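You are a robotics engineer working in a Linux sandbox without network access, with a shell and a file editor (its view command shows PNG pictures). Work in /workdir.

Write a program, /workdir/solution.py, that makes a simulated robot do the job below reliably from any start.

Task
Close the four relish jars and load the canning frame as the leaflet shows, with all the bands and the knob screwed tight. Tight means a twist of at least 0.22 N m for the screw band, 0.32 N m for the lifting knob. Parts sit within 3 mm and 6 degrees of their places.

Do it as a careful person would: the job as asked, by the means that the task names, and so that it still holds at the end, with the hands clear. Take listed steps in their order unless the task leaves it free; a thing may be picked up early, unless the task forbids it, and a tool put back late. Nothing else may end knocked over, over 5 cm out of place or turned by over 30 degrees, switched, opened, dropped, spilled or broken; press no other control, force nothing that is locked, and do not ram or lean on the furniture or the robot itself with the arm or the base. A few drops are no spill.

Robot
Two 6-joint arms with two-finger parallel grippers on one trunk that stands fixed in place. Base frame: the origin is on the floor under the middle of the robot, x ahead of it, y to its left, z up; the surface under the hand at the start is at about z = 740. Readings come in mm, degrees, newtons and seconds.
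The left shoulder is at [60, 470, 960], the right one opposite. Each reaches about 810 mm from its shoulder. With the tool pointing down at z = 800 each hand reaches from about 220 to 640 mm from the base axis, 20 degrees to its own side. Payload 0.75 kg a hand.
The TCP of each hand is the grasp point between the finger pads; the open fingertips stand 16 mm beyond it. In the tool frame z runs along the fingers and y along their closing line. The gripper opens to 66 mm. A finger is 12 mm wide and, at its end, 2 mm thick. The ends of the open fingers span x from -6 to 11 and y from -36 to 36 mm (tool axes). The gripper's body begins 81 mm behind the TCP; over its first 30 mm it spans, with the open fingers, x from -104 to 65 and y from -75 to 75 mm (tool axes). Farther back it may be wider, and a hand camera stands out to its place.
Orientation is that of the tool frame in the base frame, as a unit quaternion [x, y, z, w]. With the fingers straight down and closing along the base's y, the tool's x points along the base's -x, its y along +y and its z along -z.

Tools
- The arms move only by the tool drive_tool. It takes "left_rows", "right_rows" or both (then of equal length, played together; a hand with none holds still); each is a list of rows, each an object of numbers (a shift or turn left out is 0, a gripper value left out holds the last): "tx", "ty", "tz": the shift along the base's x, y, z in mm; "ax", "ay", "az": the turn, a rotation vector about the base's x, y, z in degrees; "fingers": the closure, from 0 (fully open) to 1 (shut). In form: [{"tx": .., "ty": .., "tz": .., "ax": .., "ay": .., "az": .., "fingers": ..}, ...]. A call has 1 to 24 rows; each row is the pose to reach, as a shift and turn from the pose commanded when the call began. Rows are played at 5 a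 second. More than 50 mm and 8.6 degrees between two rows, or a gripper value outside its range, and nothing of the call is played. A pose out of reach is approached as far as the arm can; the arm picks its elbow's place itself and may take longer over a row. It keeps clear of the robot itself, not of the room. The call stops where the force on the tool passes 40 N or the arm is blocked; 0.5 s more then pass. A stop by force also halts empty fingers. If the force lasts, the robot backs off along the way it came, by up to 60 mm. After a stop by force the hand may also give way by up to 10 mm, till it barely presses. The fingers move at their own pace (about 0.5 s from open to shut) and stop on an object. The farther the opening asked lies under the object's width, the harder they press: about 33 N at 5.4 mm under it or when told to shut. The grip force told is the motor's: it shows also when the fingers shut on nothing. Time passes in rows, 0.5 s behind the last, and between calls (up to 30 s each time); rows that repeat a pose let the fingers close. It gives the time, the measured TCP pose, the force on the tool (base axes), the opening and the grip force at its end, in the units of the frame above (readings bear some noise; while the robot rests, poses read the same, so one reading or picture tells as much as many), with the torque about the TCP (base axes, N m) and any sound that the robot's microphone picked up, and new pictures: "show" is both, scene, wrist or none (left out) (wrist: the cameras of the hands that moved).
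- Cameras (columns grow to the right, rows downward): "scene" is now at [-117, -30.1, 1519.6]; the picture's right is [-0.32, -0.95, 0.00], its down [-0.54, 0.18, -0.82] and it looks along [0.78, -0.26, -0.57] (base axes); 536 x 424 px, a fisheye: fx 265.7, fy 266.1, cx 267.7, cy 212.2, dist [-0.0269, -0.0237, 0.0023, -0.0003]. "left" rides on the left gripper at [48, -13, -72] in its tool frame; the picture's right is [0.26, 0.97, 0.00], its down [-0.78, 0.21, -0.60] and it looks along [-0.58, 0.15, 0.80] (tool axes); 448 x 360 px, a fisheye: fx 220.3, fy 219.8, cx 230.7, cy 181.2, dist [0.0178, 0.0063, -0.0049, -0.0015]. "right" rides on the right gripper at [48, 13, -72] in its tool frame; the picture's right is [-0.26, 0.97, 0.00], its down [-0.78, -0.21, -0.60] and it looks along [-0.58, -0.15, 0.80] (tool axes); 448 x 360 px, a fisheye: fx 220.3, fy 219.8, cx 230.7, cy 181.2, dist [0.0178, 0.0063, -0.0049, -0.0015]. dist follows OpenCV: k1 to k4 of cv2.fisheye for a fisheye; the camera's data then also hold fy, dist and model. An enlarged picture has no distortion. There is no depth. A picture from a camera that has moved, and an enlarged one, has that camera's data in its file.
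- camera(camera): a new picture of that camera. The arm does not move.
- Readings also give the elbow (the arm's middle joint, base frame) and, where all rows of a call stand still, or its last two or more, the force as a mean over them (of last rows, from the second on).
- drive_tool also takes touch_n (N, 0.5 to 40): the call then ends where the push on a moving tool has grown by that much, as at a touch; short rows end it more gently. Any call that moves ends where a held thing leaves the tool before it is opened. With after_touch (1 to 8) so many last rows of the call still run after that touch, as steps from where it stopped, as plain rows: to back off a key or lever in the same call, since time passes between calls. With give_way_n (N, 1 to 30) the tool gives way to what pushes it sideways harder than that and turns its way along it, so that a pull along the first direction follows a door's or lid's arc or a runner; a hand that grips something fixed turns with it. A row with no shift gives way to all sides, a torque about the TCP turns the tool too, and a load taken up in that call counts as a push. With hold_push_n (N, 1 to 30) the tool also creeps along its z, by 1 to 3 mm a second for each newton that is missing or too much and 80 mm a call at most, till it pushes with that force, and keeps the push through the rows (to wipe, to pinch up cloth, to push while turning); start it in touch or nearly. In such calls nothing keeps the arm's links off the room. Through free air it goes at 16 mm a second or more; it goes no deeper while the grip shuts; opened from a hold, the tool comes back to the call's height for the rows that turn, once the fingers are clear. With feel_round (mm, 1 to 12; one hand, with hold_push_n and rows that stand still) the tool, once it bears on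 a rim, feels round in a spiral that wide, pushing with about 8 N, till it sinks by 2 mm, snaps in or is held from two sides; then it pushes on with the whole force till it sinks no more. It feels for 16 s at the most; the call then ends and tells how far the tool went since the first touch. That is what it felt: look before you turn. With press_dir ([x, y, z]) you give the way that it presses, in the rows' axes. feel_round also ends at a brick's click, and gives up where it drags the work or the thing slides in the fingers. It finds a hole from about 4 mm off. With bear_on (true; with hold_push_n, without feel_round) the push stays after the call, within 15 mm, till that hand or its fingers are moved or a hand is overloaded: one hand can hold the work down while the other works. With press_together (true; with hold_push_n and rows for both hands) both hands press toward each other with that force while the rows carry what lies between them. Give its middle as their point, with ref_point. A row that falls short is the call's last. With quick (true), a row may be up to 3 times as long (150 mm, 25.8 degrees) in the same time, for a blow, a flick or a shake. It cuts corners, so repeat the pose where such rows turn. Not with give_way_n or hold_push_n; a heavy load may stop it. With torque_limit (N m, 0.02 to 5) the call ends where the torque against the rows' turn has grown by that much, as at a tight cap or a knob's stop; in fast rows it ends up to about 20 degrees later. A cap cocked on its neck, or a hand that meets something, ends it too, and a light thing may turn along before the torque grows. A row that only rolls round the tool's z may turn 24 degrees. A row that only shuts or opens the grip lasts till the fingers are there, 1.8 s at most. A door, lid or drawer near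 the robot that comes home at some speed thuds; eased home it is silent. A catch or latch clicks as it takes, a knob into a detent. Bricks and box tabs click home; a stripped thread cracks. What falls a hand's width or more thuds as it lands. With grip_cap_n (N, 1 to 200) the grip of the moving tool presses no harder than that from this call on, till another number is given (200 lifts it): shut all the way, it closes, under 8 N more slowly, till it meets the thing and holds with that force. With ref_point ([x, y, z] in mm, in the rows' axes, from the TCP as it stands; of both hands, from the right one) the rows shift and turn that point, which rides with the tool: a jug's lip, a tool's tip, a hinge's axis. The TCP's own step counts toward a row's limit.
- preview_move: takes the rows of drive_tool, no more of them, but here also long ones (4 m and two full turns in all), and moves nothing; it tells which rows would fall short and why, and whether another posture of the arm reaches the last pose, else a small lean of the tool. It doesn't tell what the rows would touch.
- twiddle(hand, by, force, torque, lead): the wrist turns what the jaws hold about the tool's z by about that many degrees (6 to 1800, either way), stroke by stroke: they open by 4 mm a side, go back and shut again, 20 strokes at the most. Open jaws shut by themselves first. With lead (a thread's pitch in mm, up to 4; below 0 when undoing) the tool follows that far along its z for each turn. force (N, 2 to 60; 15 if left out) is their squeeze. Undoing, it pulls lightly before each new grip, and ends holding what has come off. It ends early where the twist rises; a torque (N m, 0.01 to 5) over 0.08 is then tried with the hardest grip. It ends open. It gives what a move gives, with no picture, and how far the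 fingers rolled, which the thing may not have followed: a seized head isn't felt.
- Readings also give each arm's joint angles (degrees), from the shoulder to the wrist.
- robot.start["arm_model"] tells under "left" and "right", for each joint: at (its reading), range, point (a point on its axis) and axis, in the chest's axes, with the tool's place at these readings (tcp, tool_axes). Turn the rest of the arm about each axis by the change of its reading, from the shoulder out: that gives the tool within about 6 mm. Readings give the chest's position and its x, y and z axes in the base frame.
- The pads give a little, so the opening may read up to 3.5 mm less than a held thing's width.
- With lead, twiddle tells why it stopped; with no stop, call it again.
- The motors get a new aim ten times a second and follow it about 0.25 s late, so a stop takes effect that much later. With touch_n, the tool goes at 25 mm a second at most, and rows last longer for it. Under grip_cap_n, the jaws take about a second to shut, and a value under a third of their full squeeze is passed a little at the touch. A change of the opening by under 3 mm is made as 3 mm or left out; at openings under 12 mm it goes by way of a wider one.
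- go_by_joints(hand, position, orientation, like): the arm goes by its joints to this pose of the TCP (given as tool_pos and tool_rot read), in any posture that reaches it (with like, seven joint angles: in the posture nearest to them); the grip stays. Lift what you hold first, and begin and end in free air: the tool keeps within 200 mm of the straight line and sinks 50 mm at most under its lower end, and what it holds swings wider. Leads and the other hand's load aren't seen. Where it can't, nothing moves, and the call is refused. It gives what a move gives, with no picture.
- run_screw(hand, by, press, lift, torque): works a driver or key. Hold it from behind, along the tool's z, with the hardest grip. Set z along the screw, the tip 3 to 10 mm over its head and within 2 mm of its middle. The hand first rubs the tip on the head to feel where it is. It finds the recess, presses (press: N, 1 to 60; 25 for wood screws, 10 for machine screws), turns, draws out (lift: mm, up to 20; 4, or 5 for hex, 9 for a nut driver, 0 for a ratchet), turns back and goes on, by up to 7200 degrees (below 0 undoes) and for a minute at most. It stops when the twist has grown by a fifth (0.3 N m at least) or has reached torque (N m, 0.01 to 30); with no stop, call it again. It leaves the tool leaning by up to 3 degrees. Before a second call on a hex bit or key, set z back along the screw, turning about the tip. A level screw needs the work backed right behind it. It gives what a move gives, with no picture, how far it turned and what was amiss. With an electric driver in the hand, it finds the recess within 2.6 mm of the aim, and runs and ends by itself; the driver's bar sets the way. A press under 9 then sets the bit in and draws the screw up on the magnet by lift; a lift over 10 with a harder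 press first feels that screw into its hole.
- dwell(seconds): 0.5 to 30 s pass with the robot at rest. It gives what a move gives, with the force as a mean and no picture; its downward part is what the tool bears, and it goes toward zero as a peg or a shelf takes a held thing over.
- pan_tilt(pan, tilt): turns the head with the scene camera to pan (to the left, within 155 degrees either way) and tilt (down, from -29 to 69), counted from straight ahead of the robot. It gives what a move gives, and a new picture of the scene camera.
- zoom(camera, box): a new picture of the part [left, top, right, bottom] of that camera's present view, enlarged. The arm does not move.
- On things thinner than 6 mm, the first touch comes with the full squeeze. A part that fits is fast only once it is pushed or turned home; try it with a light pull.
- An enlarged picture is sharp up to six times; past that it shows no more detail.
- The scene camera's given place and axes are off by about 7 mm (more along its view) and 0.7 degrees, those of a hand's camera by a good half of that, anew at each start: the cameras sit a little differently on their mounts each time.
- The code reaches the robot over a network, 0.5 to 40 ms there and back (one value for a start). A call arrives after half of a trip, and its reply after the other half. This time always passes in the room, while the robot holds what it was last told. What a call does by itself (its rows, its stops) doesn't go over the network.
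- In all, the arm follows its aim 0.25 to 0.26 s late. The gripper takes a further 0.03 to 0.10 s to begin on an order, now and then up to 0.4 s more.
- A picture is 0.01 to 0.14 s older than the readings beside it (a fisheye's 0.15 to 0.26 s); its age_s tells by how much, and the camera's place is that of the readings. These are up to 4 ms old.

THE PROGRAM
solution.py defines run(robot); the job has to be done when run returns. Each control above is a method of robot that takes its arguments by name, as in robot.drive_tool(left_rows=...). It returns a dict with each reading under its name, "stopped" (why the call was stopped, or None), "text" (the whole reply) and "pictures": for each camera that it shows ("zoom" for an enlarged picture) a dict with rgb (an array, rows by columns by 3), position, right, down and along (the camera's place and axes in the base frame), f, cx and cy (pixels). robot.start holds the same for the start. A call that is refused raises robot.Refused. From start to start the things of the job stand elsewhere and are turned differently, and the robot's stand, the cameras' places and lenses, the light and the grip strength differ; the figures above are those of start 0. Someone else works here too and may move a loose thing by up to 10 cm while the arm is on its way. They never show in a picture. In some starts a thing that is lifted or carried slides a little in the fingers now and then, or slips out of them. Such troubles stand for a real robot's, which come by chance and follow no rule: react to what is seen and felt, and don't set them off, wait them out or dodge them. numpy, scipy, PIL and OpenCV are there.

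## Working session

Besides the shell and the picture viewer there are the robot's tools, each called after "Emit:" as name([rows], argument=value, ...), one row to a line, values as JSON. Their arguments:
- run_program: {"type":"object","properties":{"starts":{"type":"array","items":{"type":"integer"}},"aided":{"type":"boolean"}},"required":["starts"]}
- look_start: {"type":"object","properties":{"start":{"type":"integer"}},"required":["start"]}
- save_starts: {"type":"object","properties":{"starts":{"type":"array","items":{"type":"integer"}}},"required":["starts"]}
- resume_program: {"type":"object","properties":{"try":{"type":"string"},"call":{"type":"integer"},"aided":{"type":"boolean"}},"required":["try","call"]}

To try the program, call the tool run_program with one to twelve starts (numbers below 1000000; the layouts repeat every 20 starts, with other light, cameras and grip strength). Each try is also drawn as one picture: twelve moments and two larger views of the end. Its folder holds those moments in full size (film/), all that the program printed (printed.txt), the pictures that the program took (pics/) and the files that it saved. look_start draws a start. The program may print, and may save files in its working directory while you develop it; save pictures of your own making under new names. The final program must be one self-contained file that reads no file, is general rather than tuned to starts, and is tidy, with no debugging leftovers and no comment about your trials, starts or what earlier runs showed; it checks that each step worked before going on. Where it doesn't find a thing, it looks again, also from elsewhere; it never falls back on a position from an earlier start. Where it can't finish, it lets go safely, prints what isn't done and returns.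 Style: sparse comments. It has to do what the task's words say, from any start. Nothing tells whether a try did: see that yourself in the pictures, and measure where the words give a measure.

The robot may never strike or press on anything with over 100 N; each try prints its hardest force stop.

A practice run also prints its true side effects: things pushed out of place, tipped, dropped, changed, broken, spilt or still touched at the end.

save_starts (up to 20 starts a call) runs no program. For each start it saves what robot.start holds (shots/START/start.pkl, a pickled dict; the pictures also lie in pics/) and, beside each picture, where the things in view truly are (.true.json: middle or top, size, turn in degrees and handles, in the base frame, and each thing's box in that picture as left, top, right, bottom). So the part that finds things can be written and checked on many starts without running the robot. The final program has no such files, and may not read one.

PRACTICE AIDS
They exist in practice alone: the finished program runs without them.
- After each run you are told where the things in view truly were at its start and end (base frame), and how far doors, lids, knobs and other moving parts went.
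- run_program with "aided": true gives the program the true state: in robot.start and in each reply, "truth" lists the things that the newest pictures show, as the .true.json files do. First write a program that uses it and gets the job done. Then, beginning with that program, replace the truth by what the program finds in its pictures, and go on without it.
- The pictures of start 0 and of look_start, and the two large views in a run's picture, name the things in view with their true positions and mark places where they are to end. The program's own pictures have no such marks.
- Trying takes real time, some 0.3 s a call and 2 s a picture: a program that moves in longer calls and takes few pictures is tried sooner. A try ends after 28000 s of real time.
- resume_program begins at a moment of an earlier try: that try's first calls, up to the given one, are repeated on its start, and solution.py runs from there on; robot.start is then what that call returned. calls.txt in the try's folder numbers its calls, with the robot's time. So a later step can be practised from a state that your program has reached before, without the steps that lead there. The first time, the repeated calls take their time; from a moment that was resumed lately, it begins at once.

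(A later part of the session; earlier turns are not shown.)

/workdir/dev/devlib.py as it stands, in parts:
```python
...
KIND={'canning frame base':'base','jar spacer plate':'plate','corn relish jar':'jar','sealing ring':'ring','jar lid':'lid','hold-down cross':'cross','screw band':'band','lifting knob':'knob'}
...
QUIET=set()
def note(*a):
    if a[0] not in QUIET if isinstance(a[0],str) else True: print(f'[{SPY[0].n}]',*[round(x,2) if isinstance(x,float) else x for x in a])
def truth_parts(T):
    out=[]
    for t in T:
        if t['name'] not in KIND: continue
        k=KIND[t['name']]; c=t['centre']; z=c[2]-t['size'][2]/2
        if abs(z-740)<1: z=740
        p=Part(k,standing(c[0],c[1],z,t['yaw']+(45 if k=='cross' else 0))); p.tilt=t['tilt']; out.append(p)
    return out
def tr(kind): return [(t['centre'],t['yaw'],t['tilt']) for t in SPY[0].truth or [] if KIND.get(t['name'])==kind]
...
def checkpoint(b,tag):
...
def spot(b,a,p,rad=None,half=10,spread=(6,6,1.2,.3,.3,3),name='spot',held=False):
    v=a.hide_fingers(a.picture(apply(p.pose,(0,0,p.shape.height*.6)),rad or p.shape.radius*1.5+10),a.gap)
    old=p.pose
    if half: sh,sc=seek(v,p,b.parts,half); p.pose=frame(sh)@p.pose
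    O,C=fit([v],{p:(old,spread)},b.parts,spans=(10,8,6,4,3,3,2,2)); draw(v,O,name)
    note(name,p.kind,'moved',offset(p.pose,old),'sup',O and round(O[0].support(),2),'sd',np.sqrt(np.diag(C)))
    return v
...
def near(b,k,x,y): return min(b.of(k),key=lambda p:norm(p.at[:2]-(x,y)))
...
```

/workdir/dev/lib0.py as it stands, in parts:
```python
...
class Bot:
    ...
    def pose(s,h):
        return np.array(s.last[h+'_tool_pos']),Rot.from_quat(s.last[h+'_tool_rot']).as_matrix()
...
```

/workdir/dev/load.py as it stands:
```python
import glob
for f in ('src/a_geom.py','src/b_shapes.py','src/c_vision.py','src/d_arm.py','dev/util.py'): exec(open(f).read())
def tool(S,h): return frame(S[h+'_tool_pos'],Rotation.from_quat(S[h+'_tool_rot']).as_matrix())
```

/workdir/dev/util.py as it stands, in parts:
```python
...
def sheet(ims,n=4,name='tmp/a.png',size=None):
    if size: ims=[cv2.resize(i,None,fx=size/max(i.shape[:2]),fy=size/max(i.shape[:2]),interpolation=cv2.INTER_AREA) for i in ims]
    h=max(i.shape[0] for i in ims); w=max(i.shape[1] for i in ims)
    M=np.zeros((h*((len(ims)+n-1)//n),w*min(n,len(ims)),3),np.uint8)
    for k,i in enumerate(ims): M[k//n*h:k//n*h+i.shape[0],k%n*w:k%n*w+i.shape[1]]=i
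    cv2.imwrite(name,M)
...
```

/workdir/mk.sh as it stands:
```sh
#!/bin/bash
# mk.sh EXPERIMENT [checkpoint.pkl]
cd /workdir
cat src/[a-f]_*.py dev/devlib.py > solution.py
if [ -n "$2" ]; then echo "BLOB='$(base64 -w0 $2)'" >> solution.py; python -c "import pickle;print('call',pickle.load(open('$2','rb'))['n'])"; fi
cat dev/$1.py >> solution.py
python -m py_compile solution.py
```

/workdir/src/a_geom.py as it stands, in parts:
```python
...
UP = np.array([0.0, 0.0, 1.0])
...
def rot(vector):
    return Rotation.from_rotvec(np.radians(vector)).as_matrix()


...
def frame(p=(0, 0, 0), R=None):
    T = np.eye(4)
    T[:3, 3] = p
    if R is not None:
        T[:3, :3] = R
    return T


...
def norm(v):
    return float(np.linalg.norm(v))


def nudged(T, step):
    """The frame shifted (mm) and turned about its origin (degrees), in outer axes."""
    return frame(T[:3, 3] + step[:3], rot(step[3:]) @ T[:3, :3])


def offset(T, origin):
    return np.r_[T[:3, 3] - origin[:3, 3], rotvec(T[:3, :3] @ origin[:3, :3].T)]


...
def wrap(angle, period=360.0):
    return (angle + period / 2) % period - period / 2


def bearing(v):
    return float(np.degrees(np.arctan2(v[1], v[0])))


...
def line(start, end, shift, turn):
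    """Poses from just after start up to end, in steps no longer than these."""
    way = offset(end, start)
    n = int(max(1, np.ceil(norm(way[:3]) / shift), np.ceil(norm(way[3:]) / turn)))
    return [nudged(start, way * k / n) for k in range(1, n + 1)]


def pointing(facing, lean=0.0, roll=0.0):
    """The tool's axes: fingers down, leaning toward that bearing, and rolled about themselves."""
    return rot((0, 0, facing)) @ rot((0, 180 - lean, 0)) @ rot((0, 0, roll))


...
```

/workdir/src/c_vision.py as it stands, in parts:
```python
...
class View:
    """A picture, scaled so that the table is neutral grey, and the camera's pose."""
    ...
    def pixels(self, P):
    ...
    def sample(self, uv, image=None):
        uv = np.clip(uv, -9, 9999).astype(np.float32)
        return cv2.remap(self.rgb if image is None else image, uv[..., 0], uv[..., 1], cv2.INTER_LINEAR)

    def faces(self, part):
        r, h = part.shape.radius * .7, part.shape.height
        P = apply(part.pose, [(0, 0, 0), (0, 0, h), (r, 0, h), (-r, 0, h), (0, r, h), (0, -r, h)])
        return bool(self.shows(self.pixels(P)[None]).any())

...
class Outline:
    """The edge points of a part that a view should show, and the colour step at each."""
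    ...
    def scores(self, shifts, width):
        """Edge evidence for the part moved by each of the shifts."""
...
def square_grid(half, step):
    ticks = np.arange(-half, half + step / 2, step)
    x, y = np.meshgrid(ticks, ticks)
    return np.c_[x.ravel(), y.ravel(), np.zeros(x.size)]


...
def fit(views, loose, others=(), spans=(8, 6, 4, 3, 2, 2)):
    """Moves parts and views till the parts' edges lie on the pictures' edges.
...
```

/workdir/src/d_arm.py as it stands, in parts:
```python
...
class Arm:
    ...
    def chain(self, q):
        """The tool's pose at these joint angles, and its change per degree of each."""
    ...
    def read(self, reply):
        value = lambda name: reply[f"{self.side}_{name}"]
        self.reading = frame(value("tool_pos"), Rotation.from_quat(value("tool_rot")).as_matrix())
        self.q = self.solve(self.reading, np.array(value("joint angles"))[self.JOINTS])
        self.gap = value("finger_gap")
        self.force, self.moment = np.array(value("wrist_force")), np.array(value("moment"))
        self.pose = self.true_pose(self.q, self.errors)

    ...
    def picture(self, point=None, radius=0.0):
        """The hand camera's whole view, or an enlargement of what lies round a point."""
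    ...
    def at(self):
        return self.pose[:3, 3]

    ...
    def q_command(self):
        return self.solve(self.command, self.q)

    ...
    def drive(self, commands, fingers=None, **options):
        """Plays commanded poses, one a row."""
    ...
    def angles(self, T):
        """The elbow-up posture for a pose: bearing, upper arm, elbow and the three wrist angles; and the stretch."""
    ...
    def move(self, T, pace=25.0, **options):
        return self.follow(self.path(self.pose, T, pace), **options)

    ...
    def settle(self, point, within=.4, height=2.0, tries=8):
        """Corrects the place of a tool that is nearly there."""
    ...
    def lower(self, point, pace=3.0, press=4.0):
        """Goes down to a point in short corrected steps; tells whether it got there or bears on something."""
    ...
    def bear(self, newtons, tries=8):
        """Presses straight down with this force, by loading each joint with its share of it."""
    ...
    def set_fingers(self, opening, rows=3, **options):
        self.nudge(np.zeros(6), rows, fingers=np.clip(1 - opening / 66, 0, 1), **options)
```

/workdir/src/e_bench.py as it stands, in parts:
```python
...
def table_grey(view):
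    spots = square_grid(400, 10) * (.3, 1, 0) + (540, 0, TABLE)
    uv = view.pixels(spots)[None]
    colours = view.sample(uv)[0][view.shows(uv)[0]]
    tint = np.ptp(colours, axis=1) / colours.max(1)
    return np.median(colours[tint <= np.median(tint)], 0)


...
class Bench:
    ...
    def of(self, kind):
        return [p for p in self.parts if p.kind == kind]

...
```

Emit:
resume_program(try="037_start2", call=648, aided=true)

```text
start 2: the program ran to its end; ended at 727 s after 61 calls; force stops 0; side effects: jar band is still touched; picture: runs/039_start2/film.png
truly, at the start (base frame, mm): canning frame base middle [556.0, -20.0, 799.0], turned -95.0 degrees; jar spacer plate middle [578.0, 177.0, 765.0], turned -83.0 degrees; corn relish jar middle [726.0, 340.0, 778.0], turned 140.0 degrees; sealing ring middle [430.0, 224.0, 742.0], turned -100.0 degrees; jar lid middle [406.0, -493.0, 746.0], turned -99.0 degrees; corn relish jar middle [494.0, 443.0, 778.0], turned 149.0 degrees; sealing ring middle [425.0, 87.0, 750.0], turned -90.0 degrees; jar lid middle [526.0, -505.0, 746.0], turned 17.0 degrees; corn relish jar middle [603.0, 322.0, 778.0], turned -8.0 degrees; sealing ring middle [425.0, 9.0, 750.0], turned -90.0 degrees; jar lid middle [439.0, -377.0, 746.0], turned 67.0 degrees; corn relish jar middle [417.0, 334.0, 778.0], turned -170.0 degrees; sealing ring middle [423.0, -65.0, 750.0], turned -84.0 degrees; jar lid middle [490.0, -254.0, 746.0], turned 4.0 degrees; hold-down cross middle [630.0, -230.0, 749.0], turned -90.0 degrees; screw band middle [403.0, -171.0, 749.0], turned -19.0 degrees
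truly, at the end (base frame, mm): canning frame base middle [539.0, 173.0, 799.0], turned -92.0 degrees; jar spacer plate middle [540.0, 173.0, 771.0], turned -92.0 degrees; corn relish jar middle [580.0, 130.0, 784.0], turned 101.0 degrees; sealing ring middle [430.0, 224.0, 742.0], turned -100.0 degrees; jar lid middle [406.0, -493.0, 746.0], turned -99.0 degrees; corn relish jar middle [498.0, 132.0, 784.0], turned -171.0 degrees; jar lid middle [526.0, -505.0, 746.0], turned 17.0 degrees; corn relish jar middle [583.0, 213.0, 784.0], turned -13.0 degrees; sealing ring middle [480.0, 153.0, 795.0], turned -21.0 degrees; jar lid middle [439.0, -377.0, 746.0], turned 67.0 degrees; corn relish jar middle [502.0, 216.0, 784.0], turned -83.0 degrees; sealing ring middle [423.0, -65.0, 750.0], turned -84.0 degrees; jar lid middle [502.0, 216.0, 822.0], turned 137.0 degrees; hold-down cross middle [630.0, -230.0, 749.0], turned -90.0 degrees; screw band middle [502.0, 216.0, 821.0], turned 64.0 degrees; screw band middle [583.0, -341.0, 749.0], turned -93.0 degrees
[654] seat [ 1.1   0.42 31.32] 33 [ 2.85 -0.22 17.62] [0.08 0.02 0.05 0.1 ] [-70.0] 154.0 [([552.0, 169.0, 799.0], -95.0)]
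[662] 28 [ 1.92 -0.17 31.03] 49 [-3.75  2.27 22.43] [0.13 0.17 0.22 0.14] [-82.0] 150.0 [([552.0, 169.0, 799.0], -95.0)]
[670] x+ [ 0.33  2.4  30.93] 64 [ 5.67  2.08 32.6 ] [0.16 0.26 0.27 0.27] [-86.0] 148.0 [([552.0, 169.0, 799.0], -95.0)]
[678] x++ [-0.98  7.96 31.53] 80 [11.57  2.48 33.08] [0.13 0.19 0.3  0.33] [-86.0] 148.0 [([552.0, 169.0, 799.0], -95.0)]
[686] y+ [ 2.55  6.4  31.45] 97 [ 2.17 10.58 23.97] [0.29 0.26 0.21 0.19] [-101.0] 147.0 [([552.0, 169.0, 799.0], -95.0)]
[694] hold [ 5.49 10.06 31.14] 112 [ 3.6   1.52 30.57] [0.19 0.21 0.23 0.27] [-105.0] 146.0 [([552.0, 169.0, 799.0], -95.0)]
[699] hold [ 9.2  13.1  31.12] 128 [ 5.8  2.1 29.6] [0.27 0.24 0.36 0.29] [-107.0] 146.0 [([552.0, 169.0, 799.0], -95.0)]
[699] 2.11 times; it has an f, cx and cy of its own
[704] free [-12.95   9.11  33.23] 71 [-1.47 -0.9   5.17] [-0.12 -0.06  0.01] [-81.0] 146.0 [([539.0, 173.0, 799.0], -92.0)]
[709] free [-11.15  12.62  33.51] 85 [-2.52  2.2   5.33] [0.02 0.07 0.09 0.05] [-83.0] 147.0 [([539.0, 173.0, 799.0], -92.0)]
[709] checkpoint end
```

```bash
cd /workdir; cat > dev/e22.py <<'EOF'
def go(robot,b,a):
    QUIET.update(['spot'])
    j=near(b,'jar',514,218); band=b.of('band')[0]; base=b.of('base')[0]
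    mine=lambda k:[t[1] for t in tr(k) if norm(t[0][:2]-j.at[:2])<25]
    def rel(): return wrap(mine('band')[0]-mine('jar')[0]) if mine('band') and mine('jar') else None
    f=bearing(j.at-a.shoulder)
    G=lambda z,roll: frame(band.at+(z+16)*UP,pointing(f,0,roll))
    def turn(t,tag,n=6,**k):
        F=[];M=[];L=[]
        for i in range(n):
            a.drive([a.command@frame(R=rot((0,0,t)))],**k); F.append(a.force); M.append(a.moment[2]); L.append(a.q[5]-a.q_command[5])
        a.picture(j.at+75*UP,45); note(tag,(a.at-band.at).round(1),round(a.angles(a.pose)[0][5]),(np.mean(F,0)@a.pose[:3,:3]).round(),np.array(M),round(np.mean(L[n//2:]),2),mine('jar'),rel(),[t[0][:2]+[t[1]] for t in tr('base')])
    def push(N,lat,n=3):
        for _ in range(n):
            lack=a.force-N*UP-lat*a.pose[:3,1]; lack*=.6*min(1,16/norm(lack)); a.drive([a.chain(a.q_command+a.chain(a.q)[1][:3].T@(lack*(.7,.7,1))/a.STIFFNESS)[0]]*2)
    a.bear(0); a.move(G(34,-160),5); a.set_fingers(64); turn(4,'free'); turn(-4,'free'); spot(b,a,band,half=0,spread=(2,2,2,1,1,1)); a.settle(G(30,0)[:3,3],.5,4); a.lower(G(6,0)[:3,3])
    a.set_fingers(0,4); note(robot.last['left_finger_force']); a.bear(9); turn(8,'run'); turn(6,'seat');
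    checkpoint(b,'seat')
    turn(4,'9'); push(15,0); turn(4,'15'); push(15,6); turn(4,'15/6'); push(15,10); turn(4,'15/10');  push(18,13); turn(4,'18/13'); push(15,-10,5); turn(4,'15/-10')
EOF
./mk.sh e22 runs/037_start2/ck_top.pkl
```

```text
call 648
```

Emit:
resume_program(try="037_start2", call=648, aided=true)

```text
start 2: the program ran to its end; ended at 761 s after 103 calls; force stops 0; side effects: jar band is still touched; picture: runs/040_start2/film.png
truly, at the start (base frame, mm): canning frame base middle [556.0, -20.0, 799.0], turned -95.0 degrees; jar spacer plate middle [578.0, 177.0, 765.0], turned -83.0 degrees; corn relish jar middle [726.0, 340.0, 778.0], turned 140.0 degrees; sealing ring middle [430.0, 224.0, 742.0], turned -100.0 degrees; jar lid middle [406.0, -493.0, 746.0], turned -99.0 degrees; corn relish jar middle [494.0, 443.0, 778.0], turned 149.0 degrees; sealing ring middle [425.0, 87.0, 750.0], turned -90.0 degrees; jar lid middle [526.0, -505.0, 746.0], turned 17.0 degrees; corn relish jar middle [603.0, 322.0, 778.0], turned -8.0 degrees; sealing ring middle [425.0, 9.0, 750.0], turned -90.0 degrees; jar lid middle [439.0, -377.0, 746.0], turned 67.0 degrees; corn relish jar middle [417.0, 334.0, 778.0], turned -170.0 degrees; sealing ring middle [423.0, -65.0, 750.0], turned -84.0 degrees; jar lid middle [490.0, -254.0, 746.0], turned 4.0 degrees; hold-down cross middle [630.0, -230.0, 749.0], turned -90.0 degrees; screw band middle [403.0, -171.0, 749.0], turned -19.0 degrees
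truly, at the end (base frame, mm): canning frame base middle [552.0, 169.0, 799.0], turned -95.0 degrees; jar spacer plate middle [553.0, 169.0, 771.0], turned -95.0 degrees; corn relish jar middle [591.0, 124.0, 784.0], turned 98.0 degrees; sealing ring middle [430.0, 224.0, 742.0], turned -100.0 degrees; jar lid middle [406.0, -493.0, 746.0], turned -99.0 degrees; corn relish jar middle [509.0, 130.0, 784.0], turned -174.0 degrees; jar lid middle [526.0, -505.0, 746.0], turned 17.0 degrees; corn relish jar middle [598.0, 207.0, 784.0], turned -16.0 degrees; sealing ring middle [492.0, 152.0, 795.0], turned -27.0 degrees; jar lid middle [439.0, -377.0, 746.0], turned 67.0 degrees; corn relish jar middle [517.0, 215.0, 784.0], turned 128.0 degrees; sealing ring middle [423.0, -65.0, 750.0], turned -84.0 degrees; jar lid middle [517.0, 215.0, 822.0], turned -13.0 degrees; hold-down cross middle [630.0, -230.0, 749.0], turned -90.0 degrees; screw band middle [517.0, 215.0, 821.0], turned -83.0 degrees; screw band middle [583.0, -341.0, 749.0], turned -93.0 degrees
[658] free [-0.6  0.3 48.5] -137 [ 1. -1.  1.] [ 0.03  0.02  0.02 -0.02  0.03  0.  ] 0.28 [-69.0] -144.0 [[552.0, 169.0, -95.0]]
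[665] free [-0.7 -0.6 49.5] -160 [-0. -0.  1.] [-0.03  0.01 -0.02  0.    0.01 -0.03] -0.24 [-69.0] -144.0 [[552.0, 169.0, -95.0]]
[677] 33.0
[685] run [ 0.1 -0.5 17.8] -113 [ 0.  0. -4.] [0.06 0.02 0.05 0.03 0.05 0.05] 0.73 [-91.0] -170.0 [[552.0, 169.0, -95.0]]
[692] seat [-0.1 -0.4 17.6] -77 [ 1.  2. -3.] [0.07 0.04 0.01 0.09 0.05 0.08] 0.55 [-113.0] 176.0 [[552.0, 169.0, -95.0]]
[692] checkpoint seat
[699] 9 [ 0.3 -1.  17.3] -53 [ 1.  1. -3.] [0.01 0.02 0.07 0.06 0.02 0.05] 0.64 [-122.0] 160.0 [[552.0, 169.0, -95.0]]
[709] 15 [ 2.4 -1.7 17.1] -29 [ 1.  1. -9.] [0.05 0.1  0.12 0.09 0.1  0.1 ] 0.56 [-138.0] 152.0 [[552.0, 169.0, -95.0]]
[719] 15/6 [ 2.7 -2.1 16.7] -5 [  0.   6. -15.] [0.12 0.13 0.1  0.19 0.19 0.19] 0.9 [-160.0] 151.0 [[552.0, 169.0, -95.0]]
[729] 15/10 [ 0.9 -2.3 16.4] 19 [  2.   9. -16.] [0.1  0.14 0.13 0.27 0.29 0.15] 1.28 [178.0] 149.0 [[552.0, 169.0, -95.0]]
[739] 18/13 [-0.7 -2.9 15.9] 42 [  8.   7. -16.] [0.19 0.15 0.09 0.29 0.29 0.23] 1.28 [154.0] 149.0 [[552.0, 169.0, -95.0]]
[751] 15/-10 [ 4.   1.1 14.1] 67 [ -3.  -9. -16.] [0.2  0.12 0.28 0.3  0.19 0.23] 0.89 [128.0] 149.0 [[552.0, 169.0, -95.0]]
[751] checkpoint end
```

```bash
cd /workdir
cat dev/e8.py dev/util.py; python - <<'EOF'
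import pickle,numpy as np,cv2
L=pickle.load(open('runs/008_start5/log.pkl','rb'))
print(type(L),len(L))
for x in L[:12]: print(type(x), (x[0] if isinstance(x,tuple) else list(x)[:6]))
EOF
```

```text
def run(robot):
    robot=SPY[0]=Spy(robot); b=restore(robot,BLOB,Bench); a=b.left
    base=b.of('base')[0]; p=b.of('plate')[0]
    a.jump(frame((420,380,1020),pointing(-14)))
    f1=bearing(base.at-a.shoulder); turn=wrap(yaw_of(base.pose)-yaw_of(p.pose),90); lean=35
    note('turn',turn)
    T=pick(b,a,p,34,40,f1-turn,lean)
    a.move(up(T,30),8); note(state(a),offset(a.pose,up(T,30))); held_fit(b,a,p,[],0); held_fit(b,a,p,[],45,centre=apply(p.pose,(0,0,40)))
    yaw=yaw_of(p.pose)+wrap(yaw_of(base.pose)-yaw_of(p.pose),90)
    def goal(z): 
        return standing(*base.at[:2],TABLE+z,yaw+wrap(yaw_of(base.pose)-yaw,90))@inv(a.grip)
    a.move(up(T,135),15); note(state(a)); a.move(goal(135),20); note(state(a),offset(a.pose,goal(135)))
    held_fit(b,a,p,[base],0); scene(b,base.at+90*UP,130)
    a.move(goal(98),6); note(state(a),offset(a.pose,goal(98))); held_fit(b,a,p,[base],0); held_fit(b,a,p,[base],45,centre=apply(p.pose,(0,0,30)));scene(b,base.at+90*UP,130)
    checkpoint(b,'over')
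import pickle,sys,os,time
np.set_printoptions(precision=2,suppress=True,linewidth=200)
def draw(view,outlines,sc=1,text=''):
    im=np.clip(view.rgb*110,0,255).astype(np.uint8)[...,::-1].copy()
    im[view.clear==0]=im[view.clear==0]//2+np.uint8([40,0,40])
    im=cv2.resize(im,None,fx=sc,fy=sc,interpolation=cv2.INTER_CUBIC)
    for o in outlines:
        if not len(o): continue
        P,uv,n,g=o.project(); _,_,off,cl=o.measure(4)
        for p,f,c in zip(uv,off,cl):
            col=(0,255,0) if abs(f)<1.5 and c>.3 else (255,0,255)
            cv2.circle(im,(int(((p[0]+.5)*sc-.5)*16),int(((p[1]+.5)*sc-.5)*16)),14,col,-1,cv2.LINE_AA,4)
    cv2.putText(im,text,(4,14),0,.5,(0,255,255),1)
    return im
def sheet(ims,n=4,name='tmp/a.png',size=None):
    if size: ims=[cv2.resize(i,None,fx=size/max(i.shape[:2]),fy=size/max(i.shape[:2]),interpolation=cv2.INTER_AREA) for i in ims]
    h=max(i.shape[0] for i in ims); w=max(i.shape[1] for i in ims)
    M=np.zeros((h*((len(ims)+n-1)//n),w*min(n,len(ims)),3),np.uint8)
    for k,i in enumerate(ims): M[k//n*h:k//n*h+i.shape[0],k%n*w:k%n*w+i.shape[1]]=i
    cv2.imwrite(name,M)
KIND={'canning frame base':'base','jar spacer plate':'plate','corn relish jar':'jar','sealing ring':'ring','jar lid':'lid','hold-down cross':'cross','screw band':'band','lifting knob':'knob'}
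def truth_parts(T):
    out=[]
    for t in T:
        k=KIND[t['name']]; c=t['centre']
        z=c[2]-t['size'][2]/2
        if abs(z-740)<1: z=740
        p=Part(k,standing(c[0],c[1],z,t['yaw']+(45 if k=='cross' else 0))); p.tilt=t['tilt']; out.append(p)
    return out
<class 'list'> 96
<class 'dict'> ['name', 'tag', 'args', 'rep', 'state', 'cmd']
<class 'dict'> ['name', 'tag', 'args', 'rep', 'state', 'cmd']
<class 'dict'> ['name', 'tag', 'args', 'rep', 'state', 'cmd']
<class 'dict'> ['name', 'tag', 'args', 'rep', 'state', 'cmd']
<class 'dict'> ['name', 'tag', 'args', 'rep', 'state', 'cmd']
<class 'dict'> ['name', 'tag', 'args', 'rep', 'state', 'cmd']
<class 'dict'> ['name', 'tag', 'args', 'rep', 'state', 'cmd']
<class 'dict'> ['name', 'tag', 'args', 'rep', 'state', 'cmd']
<class 'dict'> ['name', 'tag', 'args', 'rep', 'state', 'cmd']
<class 'dict'> ['name', 'tag', 'args', 'rep', 'state', 'cmd']
<class 'dict'> ['name', 'tag', 'args', 'rep', 'state', 'cmd']
<class 'dict'> ['name', 'tag', 'args', 'rep', 'state', 'cmd']
```

```bash
cd /workdir; cat > dev/tiles.py <<'EOF'
exec(open('dev/load.py').read())
def load(s):
    L=pickle.load(open(f'runs/008_start{s}/log.pkl','rb'))
    wide=[x['rep']['pictures']['scene'] for x in L if x['name']=='pan_tilt'][0]
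    Z=[x for x in L if x['name']=='zoom' and x['args']['camera']=='scene'][:4]
    T=[]
    for x in Z:
        for p in truth_parts([t for t in x['rep']['truth'] if t['name'] in KIND]):
            if all(norm(p.at-q.at)>2 for q in T): T.append(p)
    return wide,[x['rep']['pictures']['zoom'] for x in Z],T
EOF
python - <<'EOF'
exec(open('dev/tiles.py').read())
w,Z,T=load(5)
print([z['rgb'].shape for z in Z],[z['f'] for z in Z],len(T))
sheet([cv2.resize(w['rgb'],None,fx=1,fy=1)[...,::-1]]+[z['rgb'][...,::-1] for z in Z],3,size=560)
EOF
```

```text
[(536, 536, 3), (536, 536, 3), (536, 536, 3), (536, 536, 3)] [973.3, 1081.7, 1084.0, 975.1] 16
```

View /workdir/tmp/a.png

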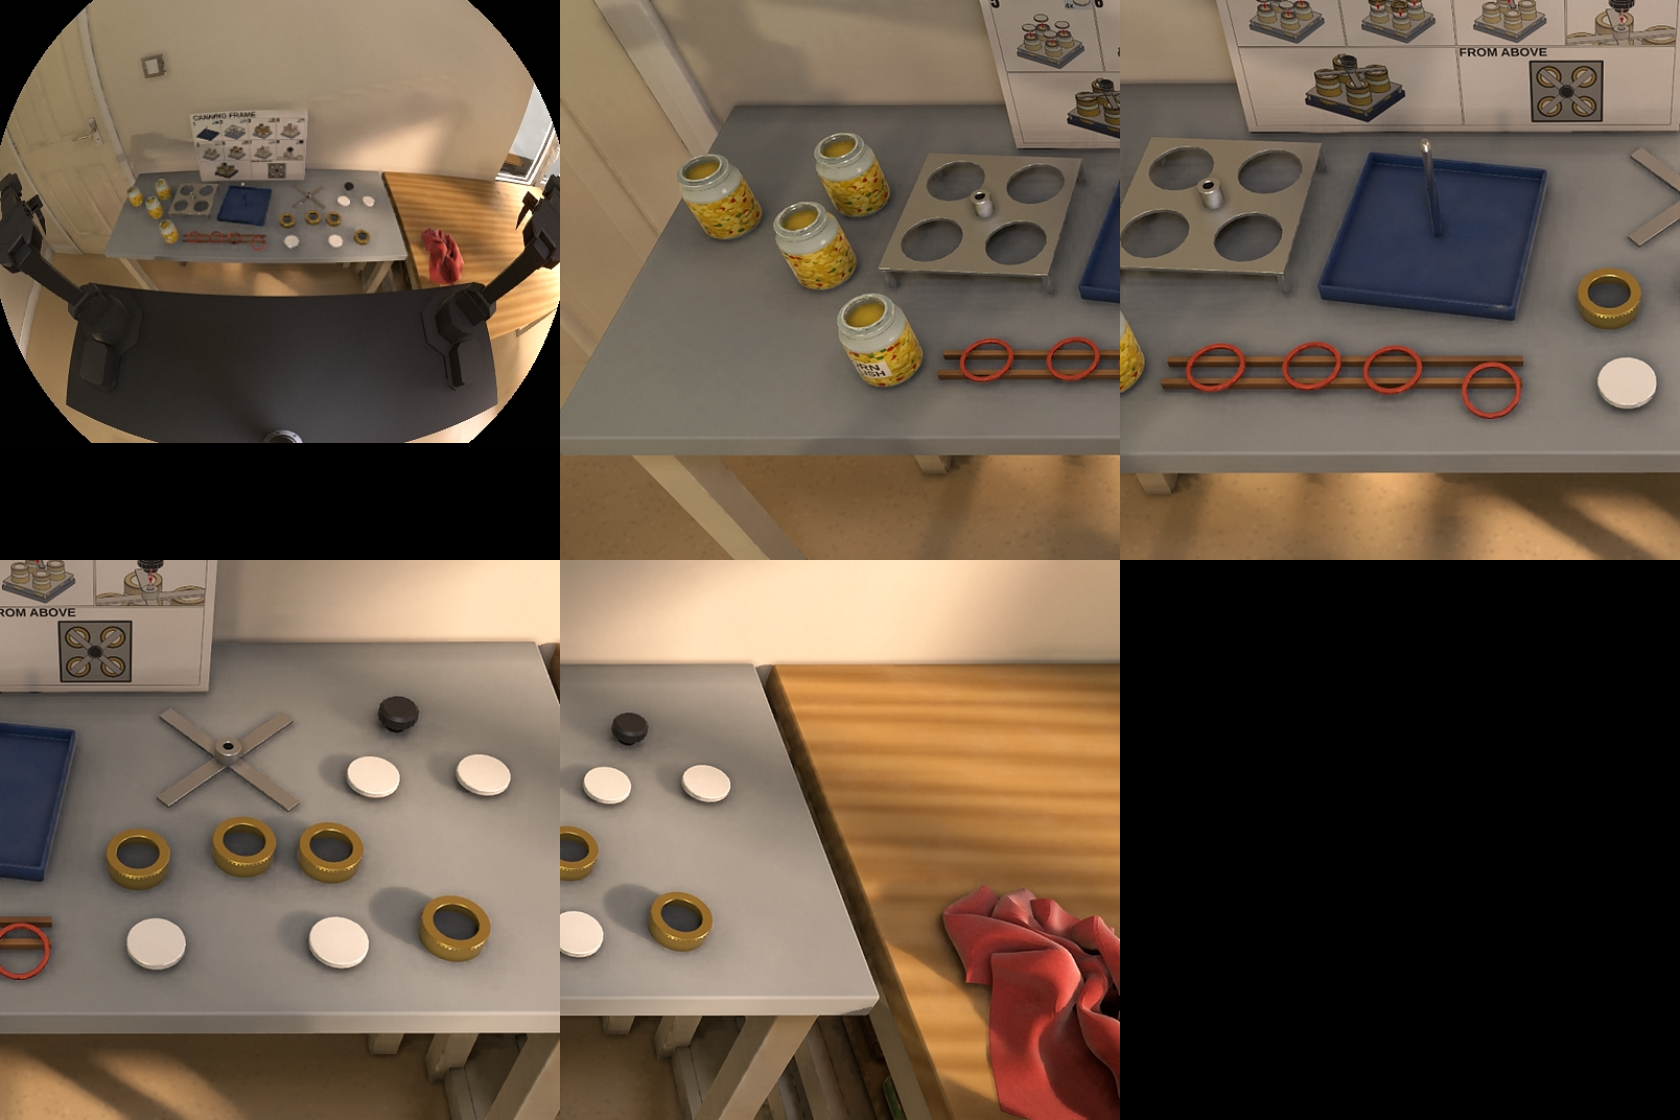

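```bash
cd /workdir; cat >> dev/tiles.py <<'EOF'
exec(open('src/e_bench.py').read())
def views(s,fix=True):
    w,Z,T=load(s); W=View(w); g=table_grey(W); W=View(w,g); V=[View(z,g) for z in Z]
    if fix:
        v=V[1]; m=v.pose
        sh=square_grid(25,2.); O=[Outline(v,p,T) for p in T if v.faces(p)]
        v.pose=frame(-sh[sum(o.scores(sh,2.) for o in O if len(o)>8).argmax()])@v.pose
        fit([v],{v:(m,(7,7,7,.7,.7,.7)),**{p:(p.pose,(.4,.4,.2,.1,.1,.5)) for p in T}})
        e=offset(v.pose,m)
        for u in [W]+V:
            if u is not v: u.pose=nudged(u.pose,e)
    return W,V,T
def ortho(v,x0,x1,y0,y1,z,s):
    X,Y=np.meshgrid(np.arange(x1,x0,-s),np.arange(y1,y0,-s),indexing='ij')
    return v.sample(v.pixels(np.stack([X,Y,X*0+z],-1)))
EOF
python - <<'EOF'
exec(open('dev/tiles.py').read())
ims=[]
for s in (2,5,7,8,11,17):
    W,V,T=views(s)
    o=ortho(V[1],280,480,-200,400,748,.5)
    br=(o[...,0]-o[...,2]>.3)&(o[...,0]-o[...,1]<.55)&(o[...,0]>.7)&(o[...,2]>.15)
    prof=br.sum(1); k=np.flatnonzero(prof>250); runs=np.split(k,np.flatnonzero(np.diff(k)>1)+1)
    out=[]
    for r in runs:
        if len(r)<6 or len(r)>50: continue
        c=np.flatnonzero(np.convolve(br[r[2:8]].mean(0),np.ones(9)/9,'same')>.6); out.append((480-r[0]*.5,480-r[-1]*.5,400-c[0]*.5,400-c[-1]*.5,np.median(o[r[2:8]][br[r[2:8]]],0)))
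    print(s,out)
    ims.append(np.clip(o*110,0,255).astype(np.uint8)[...,::-1])
sheet(ims,2,size=800)
EOF
```

```text
2 [(np.float64(438.5), np.float64(430.5), np.float64(331.5), np.float64(-95.5), array([1.15, 0.83, 0.57], dtype=float32)), (np.float64(416.5), np.float64(406.5), np.float64(342.5), np.float64(-96.0), array([1.22, 0.89, 0.59], dtype=float32)), (np.float64(303.0), np.float64(280.5), np.float64(315.5), np.float64(186.0), array([0.92, 0.78, 0.58], dtype=float32))]
5 [(np.float64(438.5), np.float64(431.5), np.float64(382.0), np.float64(53.5), array([1.13, 0.81, 0.54], dtype=float32)), (np.float64(416.5), np.float64(408.0), np.float64(376.0), np.float64(61.0), array([1.22, 0.88, 0.56], dtype=float32))]
7 [(np.float64(437.0), np.float64(432.0), np.float64(383.5), np.float64(4.0), array([0.83, 0.58, 0.37], dtype=float32)), (np.float64(415.5), np.float64(410.5), np.float64(309.5), np.float64(3.5), array([0.81, 0.57, 0.36], dtype=float32))]
8 [(np.float64(438.0), np.float64(431.0), np.float64(341.0), np.float64(-91.0), array([1.21, 0.86, 0.56], dtype=float32)), (np.float64(416.0), np.float64(406.0), np.float64(299.5), np.float64(-90.0), array([1.3 , 0.91, 0.57], dtype=float32))]
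11 [(np.float64(338.5), np.float64(330.5), np.float64(345.5), np.float64(-82.5), array([1.26, 0.94, 0.59], dtype=float32)), (np.float64(316.5), np.float64(307.5), np.float64(192.5), np.float64(-81.5), array([1.3 , 0.94, 0.6 ], dtype=float32))]
17 [(np.float64(441.0), np.float64(432.0), np.float64(347.5), np.float64(-94.0), array([1.  , 0.71, 0.42], dtype=float32)), (np.float64(419.5), np.float64(409.5), np.float64(296.0), np.float64(-92.5), array([1.23, 0.86, 0.56], dtype=float32))]
```

View /workdir/tmp/a.png

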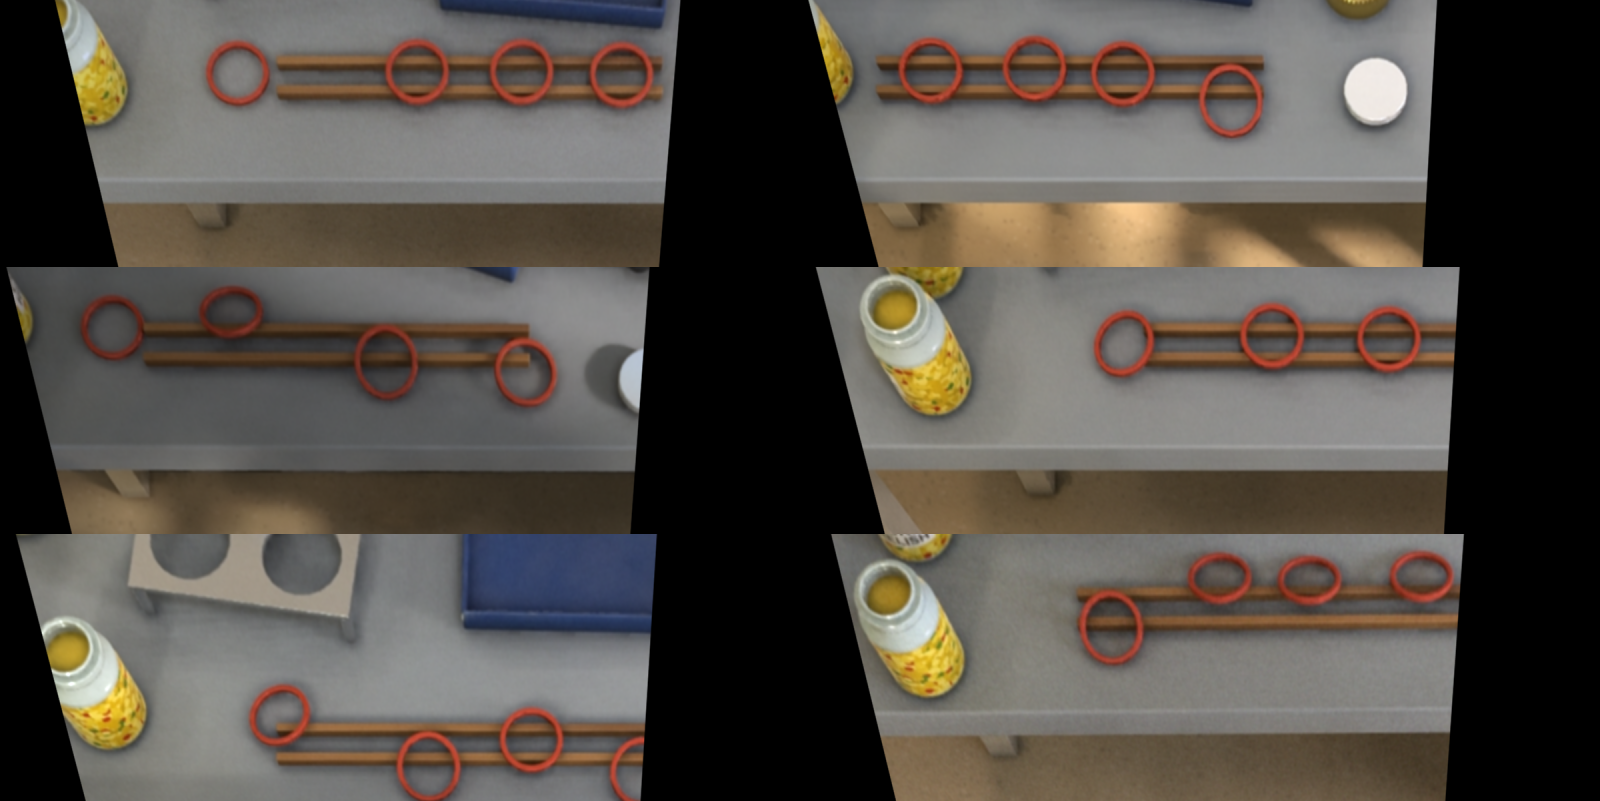

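```bash
cd /workdir; python - <<'EOF'
exec(open('dev/tiles.py').read())
ims=[]
for s in (2,5,7,8,11,17):
    W,V,T=views(s)
    o=ortho(W,250,900,-700,750,740,2.)
    im=np.clip(o*110,0,255).astype(np.uint8)[...,::-1].copy()
    for x in range(300,900,100): cv2.putText(im,f'-{x}',(0,(900-x)//2+4),0,.4,(0,255,255))
    for y in range(-600,750,100): cv2.line(im,((750-y)//2,0),((750-y)//2,8),(0,255,255)); cv2.putText(im,f'{y//100}',((750-y)//2-4,20),0,.4,(0,255,255))
    ims.append(im)
sheet(ims,2)
EOF
```

```text
(no output)
```

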